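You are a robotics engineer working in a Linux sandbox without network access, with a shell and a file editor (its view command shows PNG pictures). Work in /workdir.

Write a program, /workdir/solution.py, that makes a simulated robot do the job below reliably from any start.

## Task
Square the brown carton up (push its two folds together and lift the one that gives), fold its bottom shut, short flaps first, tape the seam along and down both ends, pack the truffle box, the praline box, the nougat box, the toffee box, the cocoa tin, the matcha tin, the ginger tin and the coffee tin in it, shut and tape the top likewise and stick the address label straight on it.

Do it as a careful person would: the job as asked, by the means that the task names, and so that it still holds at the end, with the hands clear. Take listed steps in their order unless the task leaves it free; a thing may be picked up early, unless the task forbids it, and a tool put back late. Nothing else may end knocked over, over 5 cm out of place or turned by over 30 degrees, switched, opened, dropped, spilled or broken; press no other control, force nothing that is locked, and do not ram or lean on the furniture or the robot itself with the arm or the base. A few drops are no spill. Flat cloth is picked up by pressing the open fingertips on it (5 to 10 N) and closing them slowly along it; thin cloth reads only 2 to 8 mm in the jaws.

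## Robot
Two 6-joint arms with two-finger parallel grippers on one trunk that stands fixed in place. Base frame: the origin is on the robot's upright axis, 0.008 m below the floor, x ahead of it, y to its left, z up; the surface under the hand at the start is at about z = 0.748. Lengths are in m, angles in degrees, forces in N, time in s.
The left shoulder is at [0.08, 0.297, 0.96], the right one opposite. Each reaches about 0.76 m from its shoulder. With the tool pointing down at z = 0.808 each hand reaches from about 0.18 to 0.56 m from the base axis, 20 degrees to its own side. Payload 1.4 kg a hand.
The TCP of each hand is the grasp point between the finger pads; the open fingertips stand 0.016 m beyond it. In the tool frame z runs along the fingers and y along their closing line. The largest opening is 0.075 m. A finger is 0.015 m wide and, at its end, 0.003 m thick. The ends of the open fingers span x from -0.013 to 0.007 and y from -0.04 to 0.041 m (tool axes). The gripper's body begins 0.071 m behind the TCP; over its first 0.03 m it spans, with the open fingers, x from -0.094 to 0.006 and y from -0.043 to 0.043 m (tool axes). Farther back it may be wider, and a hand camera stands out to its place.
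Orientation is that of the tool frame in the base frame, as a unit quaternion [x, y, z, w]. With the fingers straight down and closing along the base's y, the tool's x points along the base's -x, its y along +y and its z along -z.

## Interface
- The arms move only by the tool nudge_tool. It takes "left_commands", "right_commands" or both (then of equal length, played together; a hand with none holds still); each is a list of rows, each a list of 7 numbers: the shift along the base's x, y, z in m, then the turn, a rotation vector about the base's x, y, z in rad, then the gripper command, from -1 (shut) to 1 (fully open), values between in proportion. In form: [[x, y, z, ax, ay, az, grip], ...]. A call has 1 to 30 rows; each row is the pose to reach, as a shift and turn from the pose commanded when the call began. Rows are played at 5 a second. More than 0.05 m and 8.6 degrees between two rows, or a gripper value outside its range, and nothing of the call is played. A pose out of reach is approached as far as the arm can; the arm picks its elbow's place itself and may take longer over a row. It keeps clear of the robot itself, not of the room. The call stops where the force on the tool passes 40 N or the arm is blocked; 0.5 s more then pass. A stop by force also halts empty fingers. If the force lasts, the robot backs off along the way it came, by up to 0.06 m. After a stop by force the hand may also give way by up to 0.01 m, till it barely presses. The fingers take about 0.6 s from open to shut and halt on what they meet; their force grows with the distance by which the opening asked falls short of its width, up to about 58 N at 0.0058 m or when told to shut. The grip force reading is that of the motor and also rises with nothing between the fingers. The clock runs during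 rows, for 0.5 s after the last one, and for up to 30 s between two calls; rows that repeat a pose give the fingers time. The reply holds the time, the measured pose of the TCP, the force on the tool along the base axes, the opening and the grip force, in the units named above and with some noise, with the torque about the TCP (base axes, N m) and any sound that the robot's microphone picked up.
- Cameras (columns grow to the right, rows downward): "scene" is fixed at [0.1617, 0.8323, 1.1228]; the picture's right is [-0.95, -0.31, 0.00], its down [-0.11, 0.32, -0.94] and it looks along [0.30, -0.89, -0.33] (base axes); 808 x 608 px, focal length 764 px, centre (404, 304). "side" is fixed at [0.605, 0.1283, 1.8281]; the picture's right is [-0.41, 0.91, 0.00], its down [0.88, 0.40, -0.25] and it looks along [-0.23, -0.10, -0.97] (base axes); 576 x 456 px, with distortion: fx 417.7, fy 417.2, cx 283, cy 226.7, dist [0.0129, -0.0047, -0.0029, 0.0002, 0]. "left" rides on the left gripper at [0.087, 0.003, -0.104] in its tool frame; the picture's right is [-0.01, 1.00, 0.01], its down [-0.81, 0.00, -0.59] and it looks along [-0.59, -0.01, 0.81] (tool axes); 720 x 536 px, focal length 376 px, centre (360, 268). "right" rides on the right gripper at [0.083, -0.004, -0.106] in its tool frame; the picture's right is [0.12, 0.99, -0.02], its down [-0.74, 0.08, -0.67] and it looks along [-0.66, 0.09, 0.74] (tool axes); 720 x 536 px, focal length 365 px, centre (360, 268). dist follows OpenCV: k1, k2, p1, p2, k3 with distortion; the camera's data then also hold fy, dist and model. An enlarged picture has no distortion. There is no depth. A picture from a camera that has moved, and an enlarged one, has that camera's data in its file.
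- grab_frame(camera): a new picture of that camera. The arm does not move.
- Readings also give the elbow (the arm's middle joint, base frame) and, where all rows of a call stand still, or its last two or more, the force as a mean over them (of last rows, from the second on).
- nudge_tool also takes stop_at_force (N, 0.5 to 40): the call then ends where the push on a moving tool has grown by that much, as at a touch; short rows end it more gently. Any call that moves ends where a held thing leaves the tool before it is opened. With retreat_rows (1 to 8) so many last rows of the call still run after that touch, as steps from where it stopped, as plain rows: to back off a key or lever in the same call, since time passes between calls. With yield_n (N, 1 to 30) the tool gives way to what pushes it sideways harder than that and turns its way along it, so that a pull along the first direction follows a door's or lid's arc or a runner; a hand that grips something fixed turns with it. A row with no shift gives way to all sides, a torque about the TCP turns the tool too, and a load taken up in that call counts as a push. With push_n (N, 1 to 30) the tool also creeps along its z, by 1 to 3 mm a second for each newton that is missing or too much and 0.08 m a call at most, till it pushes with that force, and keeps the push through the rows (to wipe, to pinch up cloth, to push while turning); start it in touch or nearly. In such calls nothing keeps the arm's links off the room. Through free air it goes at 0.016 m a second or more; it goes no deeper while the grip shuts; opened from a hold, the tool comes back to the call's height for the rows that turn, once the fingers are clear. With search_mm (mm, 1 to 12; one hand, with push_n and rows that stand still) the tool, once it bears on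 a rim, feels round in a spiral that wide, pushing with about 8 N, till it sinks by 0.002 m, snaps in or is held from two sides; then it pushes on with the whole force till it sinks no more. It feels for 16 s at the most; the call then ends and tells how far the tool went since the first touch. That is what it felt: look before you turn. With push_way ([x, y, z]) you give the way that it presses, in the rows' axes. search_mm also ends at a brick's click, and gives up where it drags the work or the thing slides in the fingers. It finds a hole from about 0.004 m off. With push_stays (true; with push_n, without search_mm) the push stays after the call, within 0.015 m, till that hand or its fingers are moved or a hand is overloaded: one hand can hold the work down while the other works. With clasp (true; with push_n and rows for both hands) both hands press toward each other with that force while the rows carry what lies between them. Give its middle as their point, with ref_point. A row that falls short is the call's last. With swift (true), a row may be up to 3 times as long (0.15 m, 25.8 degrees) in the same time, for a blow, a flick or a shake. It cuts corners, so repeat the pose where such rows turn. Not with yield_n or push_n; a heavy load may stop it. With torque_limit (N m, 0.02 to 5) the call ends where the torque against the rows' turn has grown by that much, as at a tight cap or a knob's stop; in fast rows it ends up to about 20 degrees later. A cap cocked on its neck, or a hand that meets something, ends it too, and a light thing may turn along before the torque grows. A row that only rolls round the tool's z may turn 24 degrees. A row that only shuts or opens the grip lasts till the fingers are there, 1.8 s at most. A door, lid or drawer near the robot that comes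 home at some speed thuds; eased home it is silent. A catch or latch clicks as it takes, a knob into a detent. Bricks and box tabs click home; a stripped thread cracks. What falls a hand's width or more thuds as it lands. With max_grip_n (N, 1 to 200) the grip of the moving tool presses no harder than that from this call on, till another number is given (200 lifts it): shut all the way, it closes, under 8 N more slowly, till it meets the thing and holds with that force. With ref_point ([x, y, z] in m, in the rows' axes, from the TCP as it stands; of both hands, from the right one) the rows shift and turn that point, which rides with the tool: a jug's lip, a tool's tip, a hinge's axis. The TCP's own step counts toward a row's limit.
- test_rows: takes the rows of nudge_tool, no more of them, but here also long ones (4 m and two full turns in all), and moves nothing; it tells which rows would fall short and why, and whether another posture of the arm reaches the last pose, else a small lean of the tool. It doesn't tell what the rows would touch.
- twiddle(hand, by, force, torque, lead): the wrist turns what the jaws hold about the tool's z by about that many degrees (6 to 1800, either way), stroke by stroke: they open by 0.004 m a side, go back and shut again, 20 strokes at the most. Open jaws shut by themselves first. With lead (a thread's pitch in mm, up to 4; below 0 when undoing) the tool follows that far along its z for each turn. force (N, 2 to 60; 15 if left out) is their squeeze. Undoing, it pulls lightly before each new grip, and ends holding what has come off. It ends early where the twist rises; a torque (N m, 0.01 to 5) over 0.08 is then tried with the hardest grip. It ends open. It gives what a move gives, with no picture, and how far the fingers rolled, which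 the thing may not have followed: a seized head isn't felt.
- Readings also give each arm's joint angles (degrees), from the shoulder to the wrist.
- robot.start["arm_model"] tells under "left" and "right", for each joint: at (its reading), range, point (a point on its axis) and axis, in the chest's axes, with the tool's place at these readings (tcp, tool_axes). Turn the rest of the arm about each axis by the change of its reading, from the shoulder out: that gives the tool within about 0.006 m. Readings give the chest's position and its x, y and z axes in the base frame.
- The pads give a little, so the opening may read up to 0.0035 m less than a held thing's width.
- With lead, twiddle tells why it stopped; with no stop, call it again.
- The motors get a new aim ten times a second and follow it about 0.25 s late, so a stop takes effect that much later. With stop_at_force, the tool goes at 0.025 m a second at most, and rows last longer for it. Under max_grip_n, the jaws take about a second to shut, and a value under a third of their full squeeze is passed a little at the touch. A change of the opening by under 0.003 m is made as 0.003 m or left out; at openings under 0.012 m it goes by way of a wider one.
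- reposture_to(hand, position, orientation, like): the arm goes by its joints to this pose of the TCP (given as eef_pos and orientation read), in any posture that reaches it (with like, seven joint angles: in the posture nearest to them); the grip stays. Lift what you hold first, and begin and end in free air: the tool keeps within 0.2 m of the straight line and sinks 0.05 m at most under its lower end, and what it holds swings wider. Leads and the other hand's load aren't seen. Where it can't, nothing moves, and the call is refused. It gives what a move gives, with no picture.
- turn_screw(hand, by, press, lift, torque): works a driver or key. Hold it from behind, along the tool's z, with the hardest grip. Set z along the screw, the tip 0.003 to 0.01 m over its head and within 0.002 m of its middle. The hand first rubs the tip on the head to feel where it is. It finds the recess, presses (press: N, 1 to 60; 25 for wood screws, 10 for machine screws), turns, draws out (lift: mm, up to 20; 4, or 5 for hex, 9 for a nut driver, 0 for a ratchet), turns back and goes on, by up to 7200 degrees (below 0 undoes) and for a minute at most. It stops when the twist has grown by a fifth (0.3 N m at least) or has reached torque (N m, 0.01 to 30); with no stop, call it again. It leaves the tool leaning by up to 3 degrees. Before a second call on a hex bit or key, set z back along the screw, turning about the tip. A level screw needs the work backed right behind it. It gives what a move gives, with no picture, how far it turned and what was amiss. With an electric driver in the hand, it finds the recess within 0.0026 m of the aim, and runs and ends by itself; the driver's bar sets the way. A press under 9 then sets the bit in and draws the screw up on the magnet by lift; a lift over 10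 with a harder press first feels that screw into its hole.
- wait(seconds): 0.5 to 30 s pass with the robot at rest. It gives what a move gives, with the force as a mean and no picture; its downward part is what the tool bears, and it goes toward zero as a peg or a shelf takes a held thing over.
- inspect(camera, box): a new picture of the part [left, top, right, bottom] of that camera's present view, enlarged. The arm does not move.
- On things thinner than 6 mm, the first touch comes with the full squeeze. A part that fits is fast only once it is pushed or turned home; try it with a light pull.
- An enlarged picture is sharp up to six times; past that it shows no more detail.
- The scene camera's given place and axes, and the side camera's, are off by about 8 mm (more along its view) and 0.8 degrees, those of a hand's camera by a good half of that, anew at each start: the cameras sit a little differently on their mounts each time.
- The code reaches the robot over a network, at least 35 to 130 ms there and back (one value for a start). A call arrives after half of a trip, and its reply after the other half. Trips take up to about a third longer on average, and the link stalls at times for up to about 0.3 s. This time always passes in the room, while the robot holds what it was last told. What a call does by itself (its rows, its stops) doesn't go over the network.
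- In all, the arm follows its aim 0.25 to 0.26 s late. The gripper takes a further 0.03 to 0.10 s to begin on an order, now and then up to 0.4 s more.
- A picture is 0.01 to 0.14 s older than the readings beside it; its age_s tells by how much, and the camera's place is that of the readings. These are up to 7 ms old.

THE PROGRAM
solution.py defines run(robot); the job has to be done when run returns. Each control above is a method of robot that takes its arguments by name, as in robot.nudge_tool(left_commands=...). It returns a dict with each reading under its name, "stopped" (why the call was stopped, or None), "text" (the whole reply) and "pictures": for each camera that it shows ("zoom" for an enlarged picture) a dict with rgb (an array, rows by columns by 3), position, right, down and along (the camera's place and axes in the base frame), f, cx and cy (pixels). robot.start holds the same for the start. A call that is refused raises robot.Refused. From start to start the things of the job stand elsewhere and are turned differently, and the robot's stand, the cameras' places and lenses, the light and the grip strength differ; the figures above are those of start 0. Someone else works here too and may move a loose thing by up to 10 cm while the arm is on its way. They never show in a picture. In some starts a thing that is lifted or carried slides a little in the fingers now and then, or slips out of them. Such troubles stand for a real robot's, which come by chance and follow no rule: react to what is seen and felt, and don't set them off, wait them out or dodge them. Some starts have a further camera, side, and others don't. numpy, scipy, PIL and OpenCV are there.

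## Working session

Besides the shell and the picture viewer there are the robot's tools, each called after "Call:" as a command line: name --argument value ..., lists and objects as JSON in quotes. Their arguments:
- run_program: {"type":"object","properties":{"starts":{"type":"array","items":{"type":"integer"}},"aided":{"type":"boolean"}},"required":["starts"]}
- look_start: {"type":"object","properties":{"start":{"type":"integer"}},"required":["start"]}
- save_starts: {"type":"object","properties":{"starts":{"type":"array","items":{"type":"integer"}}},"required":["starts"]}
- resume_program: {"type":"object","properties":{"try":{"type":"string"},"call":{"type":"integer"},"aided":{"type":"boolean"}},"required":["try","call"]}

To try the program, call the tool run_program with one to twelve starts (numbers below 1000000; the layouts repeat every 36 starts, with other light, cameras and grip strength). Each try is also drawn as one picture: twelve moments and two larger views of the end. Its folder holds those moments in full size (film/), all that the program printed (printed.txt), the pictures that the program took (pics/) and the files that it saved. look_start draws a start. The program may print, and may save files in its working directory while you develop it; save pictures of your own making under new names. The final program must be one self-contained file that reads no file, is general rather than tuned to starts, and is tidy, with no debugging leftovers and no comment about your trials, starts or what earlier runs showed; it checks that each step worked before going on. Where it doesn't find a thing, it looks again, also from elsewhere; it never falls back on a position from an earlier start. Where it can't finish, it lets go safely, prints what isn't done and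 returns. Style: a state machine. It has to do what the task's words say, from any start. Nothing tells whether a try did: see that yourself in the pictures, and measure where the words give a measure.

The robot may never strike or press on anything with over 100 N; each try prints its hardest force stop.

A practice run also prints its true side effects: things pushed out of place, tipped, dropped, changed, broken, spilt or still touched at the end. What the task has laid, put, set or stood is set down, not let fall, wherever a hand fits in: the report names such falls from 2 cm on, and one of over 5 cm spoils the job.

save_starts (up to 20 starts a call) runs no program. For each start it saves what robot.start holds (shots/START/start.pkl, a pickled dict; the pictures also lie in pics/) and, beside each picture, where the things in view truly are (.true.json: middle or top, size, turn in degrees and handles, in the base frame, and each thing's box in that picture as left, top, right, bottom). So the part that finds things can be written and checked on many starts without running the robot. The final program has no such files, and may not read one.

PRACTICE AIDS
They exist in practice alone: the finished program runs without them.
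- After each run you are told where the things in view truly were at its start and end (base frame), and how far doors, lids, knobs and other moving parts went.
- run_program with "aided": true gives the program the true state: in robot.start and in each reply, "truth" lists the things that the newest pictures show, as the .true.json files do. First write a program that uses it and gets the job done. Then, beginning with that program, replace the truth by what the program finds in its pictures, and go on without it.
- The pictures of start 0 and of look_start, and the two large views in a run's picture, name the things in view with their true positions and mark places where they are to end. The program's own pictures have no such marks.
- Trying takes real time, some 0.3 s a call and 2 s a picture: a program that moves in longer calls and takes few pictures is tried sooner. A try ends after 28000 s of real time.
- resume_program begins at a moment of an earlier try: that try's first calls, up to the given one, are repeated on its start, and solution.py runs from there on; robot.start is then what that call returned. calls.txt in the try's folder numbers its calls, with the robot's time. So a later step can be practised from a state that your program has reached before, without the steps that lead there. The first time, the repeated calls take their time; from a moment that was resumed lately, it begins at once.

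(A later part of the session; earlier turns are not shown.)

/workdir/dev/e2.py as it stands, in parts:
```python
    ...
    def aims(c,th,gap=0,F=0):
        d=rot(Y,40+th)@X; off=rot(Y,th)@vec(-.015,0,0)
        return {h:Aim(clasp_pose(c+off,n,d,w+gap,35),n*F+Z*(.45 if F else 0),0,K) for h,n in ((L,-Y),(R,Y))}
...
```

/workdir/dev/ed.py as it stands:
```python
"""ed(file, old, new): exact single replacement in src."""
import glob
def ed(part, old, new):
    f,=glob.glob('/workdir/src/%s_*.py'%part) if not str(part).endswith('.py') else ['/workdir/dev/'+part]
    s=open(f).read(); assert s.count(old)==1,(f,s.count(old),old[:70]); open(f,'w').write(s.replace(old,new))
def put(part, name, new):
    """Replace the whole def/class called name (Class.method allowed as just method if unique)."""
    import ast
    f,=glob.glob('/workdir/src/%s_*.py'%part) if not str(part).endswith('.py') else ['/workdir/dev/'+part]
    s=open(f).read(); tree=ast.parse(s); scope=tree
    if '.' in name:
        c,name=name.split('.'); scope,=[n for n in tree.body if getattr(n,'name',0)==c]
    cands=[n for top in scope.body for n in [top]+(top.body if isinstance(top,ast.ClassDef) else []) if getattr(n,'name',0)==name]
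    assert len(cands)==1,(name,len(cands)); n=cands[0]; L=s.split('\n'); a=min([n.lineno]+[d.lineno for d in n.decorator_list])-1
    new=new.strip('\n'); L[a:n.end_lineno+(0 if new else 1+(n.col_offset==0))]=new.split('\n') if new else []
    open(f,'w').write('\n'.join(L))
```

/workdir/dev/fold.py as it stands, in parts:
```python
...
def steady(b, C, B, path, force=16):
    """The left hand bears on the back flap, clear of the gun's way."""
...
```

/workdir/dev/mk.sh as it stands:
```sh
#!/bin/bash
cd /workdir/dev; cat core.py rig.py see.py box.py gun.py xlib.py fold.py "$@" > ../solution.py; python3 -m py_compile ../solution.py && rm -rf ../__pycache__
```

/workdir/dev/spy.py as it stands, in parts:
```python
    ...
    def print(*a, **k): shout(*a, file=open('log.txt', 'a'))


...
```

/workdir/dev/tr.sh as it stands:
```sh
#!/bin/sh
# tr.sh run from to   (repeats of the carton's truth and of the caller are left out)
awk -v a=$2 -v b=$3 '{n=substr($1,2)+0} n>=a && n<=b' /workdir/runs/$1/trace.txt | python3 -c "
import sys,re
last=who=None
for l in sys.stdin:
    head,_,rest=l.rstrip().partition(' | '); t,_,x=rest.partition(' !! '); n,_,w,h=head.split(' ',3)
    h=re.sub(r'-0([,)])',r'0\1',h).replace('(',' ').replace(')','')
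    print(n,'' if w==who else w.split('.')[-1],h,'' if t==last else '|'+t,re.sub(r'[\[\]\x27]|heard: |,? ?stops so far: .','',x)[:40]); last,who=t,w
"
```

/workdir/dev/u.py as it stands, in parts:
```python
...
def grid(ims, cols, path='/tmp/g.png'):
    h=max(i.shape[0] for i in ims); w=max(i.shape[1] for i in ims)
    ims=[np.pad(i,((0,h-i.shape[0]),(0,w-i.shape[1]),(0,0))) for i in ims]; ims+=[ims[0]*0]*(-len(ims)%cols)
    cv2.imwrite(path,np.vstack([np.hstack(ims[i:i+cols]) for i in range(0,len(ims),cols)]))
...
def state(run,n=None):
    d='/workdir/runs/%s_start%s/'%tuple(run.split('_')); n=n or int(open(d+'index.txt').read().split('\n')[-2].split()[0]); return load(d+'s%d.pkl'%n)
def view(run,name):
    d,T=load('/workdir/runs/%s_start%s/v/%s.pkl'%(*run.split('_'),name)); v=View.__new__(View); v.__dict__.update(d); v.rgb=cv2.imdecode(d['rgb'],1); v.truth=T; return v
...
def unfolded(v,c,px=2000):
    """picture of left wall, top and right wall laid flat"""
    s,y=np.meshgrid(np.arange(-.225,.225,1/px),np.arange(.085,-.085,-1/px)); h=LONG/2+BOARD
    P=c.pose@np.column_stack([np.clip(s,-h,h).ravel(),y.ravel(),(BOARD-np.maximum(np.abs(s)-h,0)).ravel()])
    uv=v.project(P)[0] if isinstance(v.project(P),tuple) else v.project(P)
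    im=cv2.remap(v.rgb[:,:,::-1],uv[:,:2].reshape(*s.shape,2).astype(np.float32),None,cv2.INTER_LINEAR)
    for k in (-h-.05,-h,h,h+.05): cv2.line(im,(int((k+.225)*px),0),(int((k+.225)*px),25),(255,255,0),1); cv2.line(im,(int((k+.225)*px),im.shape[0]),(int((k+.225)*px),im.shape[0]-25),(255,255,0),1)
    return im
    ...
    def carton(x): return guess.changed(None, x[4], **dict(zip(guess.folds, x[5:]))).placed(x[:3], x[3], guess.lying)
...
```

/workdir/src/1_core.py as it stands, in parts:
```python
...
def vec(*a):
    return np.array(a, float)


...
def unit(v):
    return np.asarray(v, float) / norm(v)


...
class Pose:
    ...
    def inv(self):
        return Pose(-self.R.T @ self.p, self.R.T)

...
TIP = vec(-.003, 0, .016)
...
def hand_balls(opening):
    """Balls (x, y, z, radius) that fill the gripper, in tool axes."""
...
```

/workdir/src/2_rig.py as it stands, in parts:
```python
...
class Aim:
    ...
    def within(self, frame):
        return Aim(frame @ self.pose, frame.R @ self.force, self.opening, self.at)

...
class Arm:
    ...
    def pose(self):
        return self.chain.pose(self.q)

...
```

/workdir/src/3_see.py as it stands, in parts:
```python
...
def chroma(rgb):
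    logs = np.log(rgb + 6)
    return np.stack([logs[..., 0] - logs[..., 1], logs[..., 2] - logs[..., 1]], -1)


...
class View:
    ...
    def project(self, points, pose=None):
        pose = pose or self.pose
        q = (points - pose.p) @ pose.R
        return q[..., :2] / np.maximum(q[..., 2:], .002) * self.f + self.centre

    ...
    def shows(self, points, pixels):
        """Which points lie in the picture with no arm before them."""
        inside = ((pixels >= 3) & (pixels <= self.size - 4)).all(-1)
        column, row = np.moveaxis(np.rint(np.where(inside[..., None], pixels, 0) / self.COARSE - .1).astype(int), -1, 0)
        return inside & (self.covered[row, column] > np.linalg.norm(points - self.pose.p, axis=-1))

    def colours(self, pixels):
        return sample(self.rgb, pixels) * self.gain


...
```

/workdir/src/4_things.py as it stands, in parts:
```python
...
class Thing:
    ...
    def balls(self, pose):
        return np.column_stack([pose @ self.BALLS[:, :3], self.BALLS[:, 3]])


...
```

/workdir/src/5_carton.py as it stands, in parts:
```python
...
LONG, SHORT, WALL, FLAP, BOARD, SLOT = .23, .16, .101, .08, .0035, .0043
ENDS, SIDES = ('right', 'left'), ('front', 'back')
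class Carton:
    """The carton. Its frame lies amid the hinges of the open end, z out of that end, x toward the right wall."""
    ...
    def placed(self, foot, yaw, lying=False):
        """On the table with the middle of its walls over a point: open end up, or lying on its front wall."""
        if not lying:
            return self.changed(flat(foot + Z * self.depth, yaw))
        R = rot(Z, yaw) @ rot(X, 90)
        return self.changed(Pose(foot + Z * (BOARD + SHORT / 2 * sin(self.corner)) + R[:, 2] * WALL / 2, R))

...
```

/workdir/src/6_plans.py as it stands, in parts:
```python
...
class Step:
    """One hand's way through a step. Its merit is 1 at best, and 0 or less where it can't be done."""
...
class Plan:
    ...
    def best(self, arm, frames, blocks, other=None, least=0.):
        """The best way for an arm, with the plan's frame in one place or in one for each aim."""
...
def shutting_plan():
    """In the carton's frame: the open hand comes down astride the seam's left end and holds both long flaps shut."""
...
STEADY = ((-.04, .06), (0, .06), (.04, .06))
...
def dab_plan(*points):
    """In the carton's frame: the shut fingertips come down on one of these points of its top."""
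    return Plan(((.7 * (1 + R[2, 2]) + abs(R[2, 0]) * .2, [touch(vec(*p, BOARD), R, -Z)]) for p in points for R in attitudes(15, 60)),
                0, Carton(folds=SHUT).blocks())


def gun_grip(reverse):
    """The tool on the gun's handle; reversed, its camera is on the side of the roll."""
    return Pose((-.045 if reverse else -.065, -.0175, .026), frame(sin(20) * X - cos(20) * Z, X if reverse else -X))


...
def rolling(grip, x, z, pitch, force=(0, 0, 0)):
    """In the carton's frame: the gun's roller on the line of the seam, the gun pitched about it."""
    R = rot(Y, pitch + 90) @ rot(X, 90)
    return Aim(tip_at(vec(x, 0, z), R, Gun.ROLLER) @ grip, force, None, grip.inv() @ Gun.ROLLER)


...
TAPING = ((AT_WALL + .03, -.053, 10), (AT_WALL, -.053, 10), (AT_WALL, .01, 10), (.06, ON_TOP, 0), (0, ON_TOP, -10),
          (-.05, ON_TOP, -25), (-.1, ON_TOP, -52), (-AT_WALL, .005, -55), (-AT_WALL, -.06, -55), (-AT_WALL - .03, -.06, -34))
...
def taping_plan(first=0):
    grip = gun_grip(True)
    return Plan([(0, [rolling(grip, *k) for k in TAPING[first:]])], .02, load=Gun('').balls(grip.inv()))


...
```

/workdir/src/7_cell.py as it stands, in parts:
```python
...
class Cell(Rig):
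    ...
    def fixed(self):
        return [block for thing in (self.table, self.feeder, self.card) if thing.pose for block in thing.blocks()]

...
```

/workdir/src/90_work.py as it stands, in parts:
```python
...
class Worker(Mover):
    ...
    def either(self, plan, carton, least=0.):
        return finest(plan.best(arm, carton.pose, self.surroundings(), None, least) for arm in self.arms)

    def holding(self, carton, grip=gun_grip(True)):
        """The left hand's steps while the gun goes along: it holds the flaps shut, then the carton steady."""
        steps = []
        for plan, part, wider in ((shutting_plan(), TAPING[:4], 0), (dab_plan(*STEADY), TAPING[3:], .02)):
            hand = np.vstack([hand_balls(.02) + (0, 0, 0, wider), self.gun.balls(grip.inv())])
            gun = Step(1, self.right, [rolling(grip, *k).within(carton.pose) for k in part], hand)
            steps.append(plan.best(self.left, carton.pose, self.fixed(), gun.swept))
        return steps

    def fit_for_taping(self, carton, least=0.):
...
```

```bash
cd /workdir; dev/q <<'E'
from u import *
j=state('083_13',775); grip=gun_grip(True)
for op,wider in ((.02,.02),(.075,.01),(.075,.02),(.075,.03)):
  print(op,wider)
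  for yaw in (-53,-47,-41):
    row=[]
    for p in ((.43,-.125),(.475,-.125),(.5,-.126),(.5,-.105),(.524,-.157)):
        c=j.carton.placed(vec(*p,j.table.z),yaw)
        hand = np.vstack([hand_balls(op) + (0, 0, 0, wider), j.gun.balls(grip.inv())])
        gun = Step(1, j.right, [rolling(grip, *k).within(c.pose) for k in TAPING[3:]], hand)
        s=dab_plan(*STEADY).best(j.left,c.pose,j.fixed(),gun.swept)
        if s.merit>0:
            P=c.pose.inv()@s.aims[0].pose; row.append('%.2f x%.0f z%s'%(s.merit,(P@TIP)[0]*1e3,np.degrees(np.arcsin(P.R[:2,2])).round().astype(int)))
        else: row.append('-')
    print('  ',yaw,' | '.join(row))
E
```

```text
0.02 0.02
   -53 0.44 x-35 z[ 49 -26] | 0.18 x-35 z[ 49 -26] | - | - | -
   -47 0.75 x-32 z[ 34 -25] | 0.62 x-34 z[ 49 -26] | 0.62 x-34 z[ 49 -26] | 0.61 x-34 z[ 49 -26] | 0.62 x-34 z[ 49 -26]
   -41 0.91 x-39 z[ 14 -26] | 0.75 x-32 z[ 34 -25] | 0.75 x-32 z[ 34 -25] | 0.75 x-32 z[ 34 -25] | 0.71 x-33 z[ 34 -25]
0.075 0.01
   -53 0.62 x-34 z[ 49 -26] | 0.51 x-34 z[ 49 -26] | 0.14 x-34 z[ 49 -26] | - | -
   -47 0.75 x-32 z[ 34 -25] | 0.68 x-32 z[ 34 -25] | 0.62 x-34 z[ 49 -26] | 0.62 x-34 z[ 49 -26] | 0.62 x-34 z[ 49 -26]
   -41 0.83 x-32 z[ 14 -26] | 0.75 x-31 z[ 26 -14] | 0.75 x-32 z[ 34 -25] | 0.75 x-32 z[ 34 -25] | 0.71 x-33 z[ 34 -25]
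0.075 0.02
   -53 0.33 x-34 z[ 49 -26] | 0.10 x-34 z[ 49 -26] | - | - | -
   -47 0.75 x-32 z[ 34 -25] | 0.62 x-34 z[ 49 -26] | 0.62 x-34 z[ 49 -26] | 0.56 x-34 z[ 49 -26] | 0.62 x-34 z[ 49 -26]
   -41 0.83 x-32 z[ 14 -26] | 0.75 x-32 z[ 34 -25] | 0.75 x-32 z[ 34 -25] | 0.75 x-32 z[ 34 -25] | 0.63 x-33 z[ 36 -39]
0.075 0.03
   -53 - | - | - | - | -
   -47 0.62 x-34 z[ 49 -26] | 0.62 x-34 z[ 49 -26] | 0.46 x-34 z[ 49 -26] | 0.14 x-34 z[ 49 -26] | 0.54 x-34 z[ 49 -26]
   -41 0.81 x-31 z[ 22 -37] | 0.75 x-32 z[ 34 -25] | 0.75 x-32 z[ 34 -25] | 0.63 x-33 z[ 36 -39] | 0.63 x-33 z[ 36 -39]
```

```bash
cd /workdir; dev/q <<'E'
from ed import *
put(90,'Worker.holding','''    def holding(self, carton, grip=gun_grip(True)):
        """The left hand's steps while the gun goes along: it holds the flaps shut, then the carton steady."""
        steps = []
        for plan, part, wider in ((shutting_plan(), TAPING[:4], 0), (dab_plan(*STEADY), TAPING[3:], .025)):
            hand = np.vstack([hand_balls(Arm.FULL) + (0, 0, 0, wider), self.gun.balls(grip.inv())])
            gun = Step(1, self.right, [rolling(grip, *k).within(carton.pose) for k in part], hand)
            steps.append(plan.best(self.left, carton.pose, self.fixed(), gun.swept))
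        return steps
''')
E
dev/q <<'E'
from u import *
j=state('083_13',775)
def parts(c):
    return [taping_plan().best(j.right,c.pose,j.fixed()).merit]+[s.merit for s in j.holding(c)]+[j.either(p,c).merit for p in [*map(edge_plan, ENDS + SIDES), *map(squeeze_plan, ENDS)]]
N='tape shut stdy eL eR eF eB sL sR'.split()
for p in ((.41,-.125),(.43,-.125),(.43,-.15),(.45,-.11),(.45,-.135),(.45,-.16),(.475,-.11),(.475,-.125),(.475,-.15),(.5,-.125),(.5,-.15)):
    row=[]
    for yaw in (-51,-47,-44,-41,-38,-35):
        m=np.maximum(parts(Carton(closed=True).placed(vec(*p,j.table.z),yaw)),0); row.append('%4s%3.0f'%(N[m.argmin()],m.min()*100))
    print(p,*row)
E
```

```text
(0.41, -0.125) tape  0 tape  0 tape  0 tape  0 tape  0 tape  0
(0.43, -0.125) tape 27 tape  0 tape  0 tape  0 tape  0 tape  0
(0.43, -0.15) tape 27 tape  0 tape  0 tape  0 tape  0 tape  0
(0.45, -0.11) stdy 10 stdy 58 stdy 71 tape 56 tape 42   eL 36
(0.45, -0.135) stdy 56 stdy 63   eL 61   eL 48   eL 35   eL 31
(0.45, -0.16) stdy 62   eL 59   eL 46   eL 33   eL 31   eL 31
(0.475, -0.11) stdy  8 stdy 62 stdy 62   eL 57   eL 44   eL 32
(0.475, -0.125) stdy 21 stdy 62   eL 62   eL 49   eL 37   eL 31
(0.475, -0.15) stdy 50   eL 62   eL 49   eL 36   eL 31   eL 31
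(0.5, -0.125) stdy  0 stdy 62   eL 59   eL 46   eL 34 tape  0
(0.5, -0.15) stdy 16   eL 59   eL 46   eL 34   eL 21 tape  0
```

```bash
cd /workdir; grep places runs/083_start*/log.txt | cut -c6-; dev/tr.sh 083_start6 817 838 | cut -c1-170; sed -n '/^def sliding_plan/,/^@cache/p' src/6_plans.py
```

```text
083_start0/log.txt:  places ['(430,-130)-47', '(415,50)-120', '(430,-130)-53']
083_start0/log.txt:  places ['(430,-130)-47', '(415,50)-120', '(430,-130)-53']
083_start0/log.txt:The tape is missing in places.
083_start0/log.txt:The tape is missing in places.
083_start0/log.txt:The tape is missing in places.
083_start1/log.txt:  places ['(445,-130)-47', '(430,50)-120', '(475,-130)-47']
083_start1/log.txt:  places ['(445,-130)-47', '(430,50)-120', '(475,-130)-47']
083_start12/log.txt:  places ['(415,-115)-47', '(415,50)-120', '(475,-130)-47']
083_start12/log.txt:  places ['(430,-130)-47', '(415,50)-120', '(475,-130)-47']
083_start12/log.txt:The tape is missing in places.
083_start12/log.txt:The tape is missing in places.
083_start12/log.txt:The tape is missing in places.
083_start12/log.txt:The tape is missing in places.
083_start12/log.txt:The tape is missing in places.
083_start12/log.txt:The tape is missing in places.
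083_start12/log.txt:The tape is missing in places.
083_start12/log.txt:The tape is missing in places.
083_start12/log.txt:The tape is missing in places.
083_start13/log.txt:  places ['(475,-130)-47', '(460,50)-120', '(475,-130)-47']
083_start13/log.txt:  places ['(475,-130)-47', '(460,50)-120', '(475,-130)-47']
083_start13/log.txt:The tape is missing in places.
083_start13/log.txt:The tape is missing in places.
083_start13/log.txt:The tape is missing in places.
083_start5/log.txt:  places ['(430,-115)-47', '(415,50)-120', '(460,-100)-47']
083_start5/log.txt:  places ['(430,-130)-47', '(415,50)-120', '(475,-130)-47']
083_start5/log.txt:The tape is missing in places.
083_start5/log.txt:The tape is missing in places.
083_start5/log.txt:The tape is missing in places.
083_start5/log.txt:The tape is missing in places.
083_start6/log.txt:  places ['(430,-130)-47', '(415,50)-120', '(475,-130)-47']
083_start6/log.txt:  places ['(430,-130)-47', '(415,50)-120', '(475,-130)-47']
083_start6/log.txt:  places ['(430,-130)-47', '(415,50)-120', '(475,-130)-47']
083_start8/log.txt:  places ['(430,-130)-47', '(415,50)-120', '(475,-130)-47']
083_start8/log.txt:  places ['(430,-130)-47', '(415,50)-120', '(475,-130)-47']
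#817 travel l 452,8,90 e -4,1,3 F 2,0,0 w0 r 684,-190,98 e 0,1,2 F -3,2,2 w0 |T(543,-104,52) y-41 t90 c88 f80/96/-1/-3? 
#818 settle l 455,9,83 e -2,2,-4 F -1,1,1 w0 r 685,-191,97 e 1,0,1 F -10,2,2 w0  
#819  l 458,7,86 e 1,0,-2 F -1,0,0 w0  
#823 slide l 484,-19,85 e 6,-5,9 F -3,2,0 w0 r 652,-170,72 e -3,0,-4 F 2,-2,-1 w0 |T(542,-103,52) y-42 t90 c88 f80/96/-1/-3? 
#824  l 403,-46,81 e 8,-2,5 F -1,1,-2 w0 r 555,-214,71 e -1,3,-4 F 5,-4,-2 w0 |T(510,-98,52) y-59 t90 c88 f80/96/-1/-3? 
#825 back_off l 380,-25,83 e 3,1,-3 F 2,-2,-4 w0 r 572,-237,88 e -1,-2,2 F -5,2,2 w0  
#826 travel l 368,76,253 e -7,2,-5 F 0,-1,-1 w75 r 447,-222,282 e 1,1,-3 F 0,0,-1 w75  
#831 travel l 436,27,87 e -4,2,1 F 0,0,0 w0 r 602,-228,94 e 0,1,2 F -7,2,1 w0  
#832 settle l 438,26,86 e -1,1,-1 F -4,2,2 w0 r 602,-229,94 e 1,0,2 F 0,0,0 w0  
#836 slide l 462,-6,83 e 4,-7,8 F -2,2,0 w0 r 578,-199,71 e -3,3,-4 F 1,-3,0 w0  
#837  l 402,-44,78 e 8,-1,3 F -1,2,0 w0 r 552,-215,74 e -4,1,-2 F 2,-2,0 w0  
#838 back_off l 376,-26,80 e -1,-1,-5 F 1,-1,0 w0 r 573,-233,82 e 0,2,-3 F 7,-3,-2 w0  
def sliding_plan(side, corner, lying, closed, *folds):
    """The frame lies on the table under the carton's middle: the fingertips bear on one end of it, low if it lies."""
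    carton = Carton(Pose(), corner, closed, dict(zip(ENDS + SIDES, folds))).placed(vec(0, 0, 0), 0, lying)
    end, inward = X * (-side * (LONG / 2 + BOARD) - lying * cos(corner) * SHORT / 2), X * side
    if lying:
        touches = [(abs(tilt) / 40 + lean / 200, touch(end + Z * .0045, rot(X, tilt) @ rot(Y, -side * lean) @ frame(-Z, turn * Y), -Z))
                   for turn, tilt, lean in product((1, -1), range(-30, 31, 10), range(25, 66, 10))]
    else:
        touches = [(cost, touch(end + Z * (carton.depth - .028), R, inward)) for cost, R in clasping(side, .05)]
    return Plan(((cost, [aim + (Z * .02 - inward * .025), aim + inward * -.015, aim + inward * .004] + [aim.exerting(inward * 5)] * 5)
                 for cost, aim in touches), 0, carton.blocks())


def clasping(side, least=.3):
    """Costs and tool axes with which one corner of the fingertips bears on an end wall."""
    return [(.4 - min(abs(R[0, 0]), .3) - .1 * R[0, 2] * side, R) for R in ATTITUDES if R[0, 2] * side > least]


@cache
```

```bash
cd /workdir; dev/q <<'E'
from u import *
ims=[]
for r,n in (('083_0',328),('083_12',318),('083_5',867),('083_12',1080)):
    j=state(r,n); c=j.carton; views=[v for v in j.views if v.arm]+[view(r,'%dr'%n)]; s=''
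    for point, normal in [(vec(x, 0, BOARD), Z) for x in np.linspace(-.09, .09, 5)] + [(vec(side * (LONG / 2 + BOARD), 0, z), X * side) for side in (1, -1) for z in (-.018, -.036)]:
        points, contrasts = c.pose @ (point + np.outer((-.05, -.04, .04, .05, -.012, -.006, .006, .012), Y)), []
        for v in views:
            pixels = v.project(points)
            if unit(v.pose.p - points[-1]) @ c.pose.R @ normal > .35 and v.shows(points, pixels).all():
                b = chroma(v.colours(pixels) * 170)[:, 1]; contrasts.append(np.median(b[:4]) - np.median(b[4:]))
        s+=' %.2f'%max(contrasts,default=9)
    print(r,s)
    ims+=[unfolded(views[0],c,1400),unfolded(views[2],c,1400)]
grid(ims,2)
E
```

```text
083_0  1.18 1.02 0.70 0.56 0.98 0.04 -0.02 1.69 1.48
083_12  0.66 0.97 0.71 9.00 0.96 0.10 0.06 2.06 1.81
083_5  1.02 0.94 0.91 0.93 1.15 0.10 9.00 2.07 2.07
083_12  1.09 1.06 0.98 0.80 0.85 0.14 0.18 1.38 1.22
```

View /tmp/g.png

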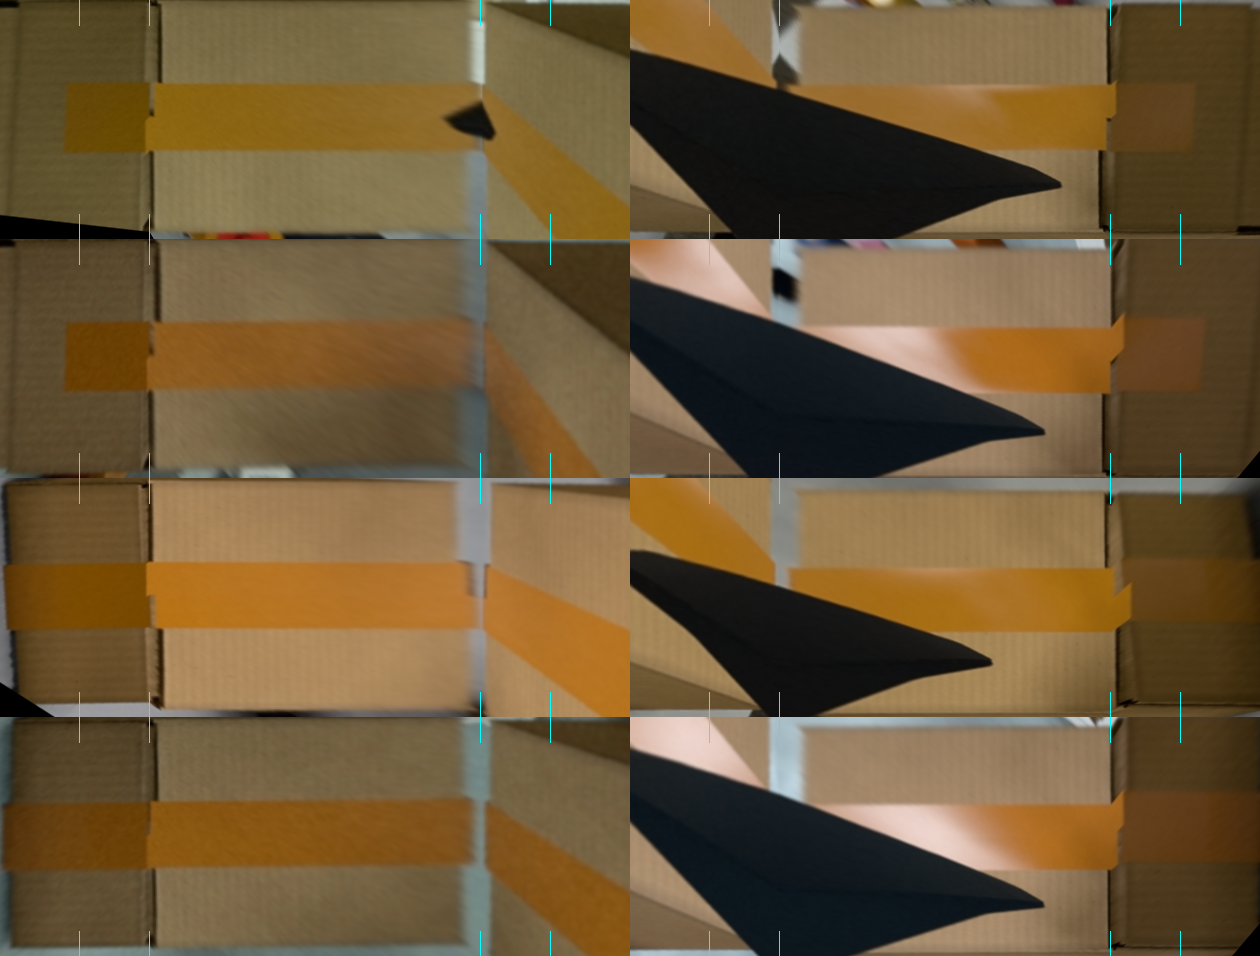

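```bash
cd /workdir; wc src/*; cat src/mk.sh; cat dev/ed.py
```

```text
   311   1673  12662 src/1_core.py
   282   1595  13894 src/2_rig.py
   297   2036  16380 src/3_see.py
   189   1187   9283 src/4_things.py
    80    502   3782 src/5_carton.py
   330   2535  16747 src/6_plans.py
   212   1424  12046 src/7_cell.py
   330   2207  18721 src/8_moving.py
   438   2943  25409 src/90_work.py
   262   1102  11197 src/91_job.py
     6     46    293 src/mk.sh
  2737  17250 140414 total
#!/bin/sh
# mk.sh            -> clean final program
# mk.sh 'python'   -> with the development layer and these extra lines
cd /workdir; cat src/[0-9]*.py > solution.py
if [ $# -gt 0 ]; then cat dev/spy.py >> solution.py; printf '%s\n' "$@" >> solution.py; fi
python3 -m py_compile solution.py
"""ed(file, old, new): exact single replacement in src."""
import glob
def ed(part, old, new):
    f,=glob.glob('/workdir/src/%s_*.py'%part) if not str(part).endswith('.py') else ['/workdir/dev/'+part]
    s=open(f).read(); assert s.count(old)==1,(f,s.count(old),old[:70]); open(f,'w').write(s.replace(old,new))
def put(part, name, new):
    """Replace the whole def/class called name (Class.method allowed as just method if unique)."""
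    import ast
    f,=glob.glob('/workdir/src/%s_*.py'%part) if not str(part).endswith('.py') else ['/workdir/dev/'+part]
    s=open(f).read(); tree=ast.parse(s); scope=tree
    if '.' in name:
        c,name=name.split('.'); scope,=[n for n in tree.body if getattr(n,'name',0)==c]
    cands=[n for top in scope.body for n in [top]+(top.body if isinstance(top,ast.ClassDef) else []) if getattr(n,'name',0)==name]
    assert len(cands)==1,(name,len(cands)); n=cands[0]; L=s.split('\n'); a=min([n.lineno]+[d.lineno for d in n.decorator_list])-1
    new=new.strip('\n'); L[a:n.end_lineno+(0 if new else 1+(n.col_offset==0))]=new.split('\n') if new else []
    open(f,'w').write('\n'.join(L))
```

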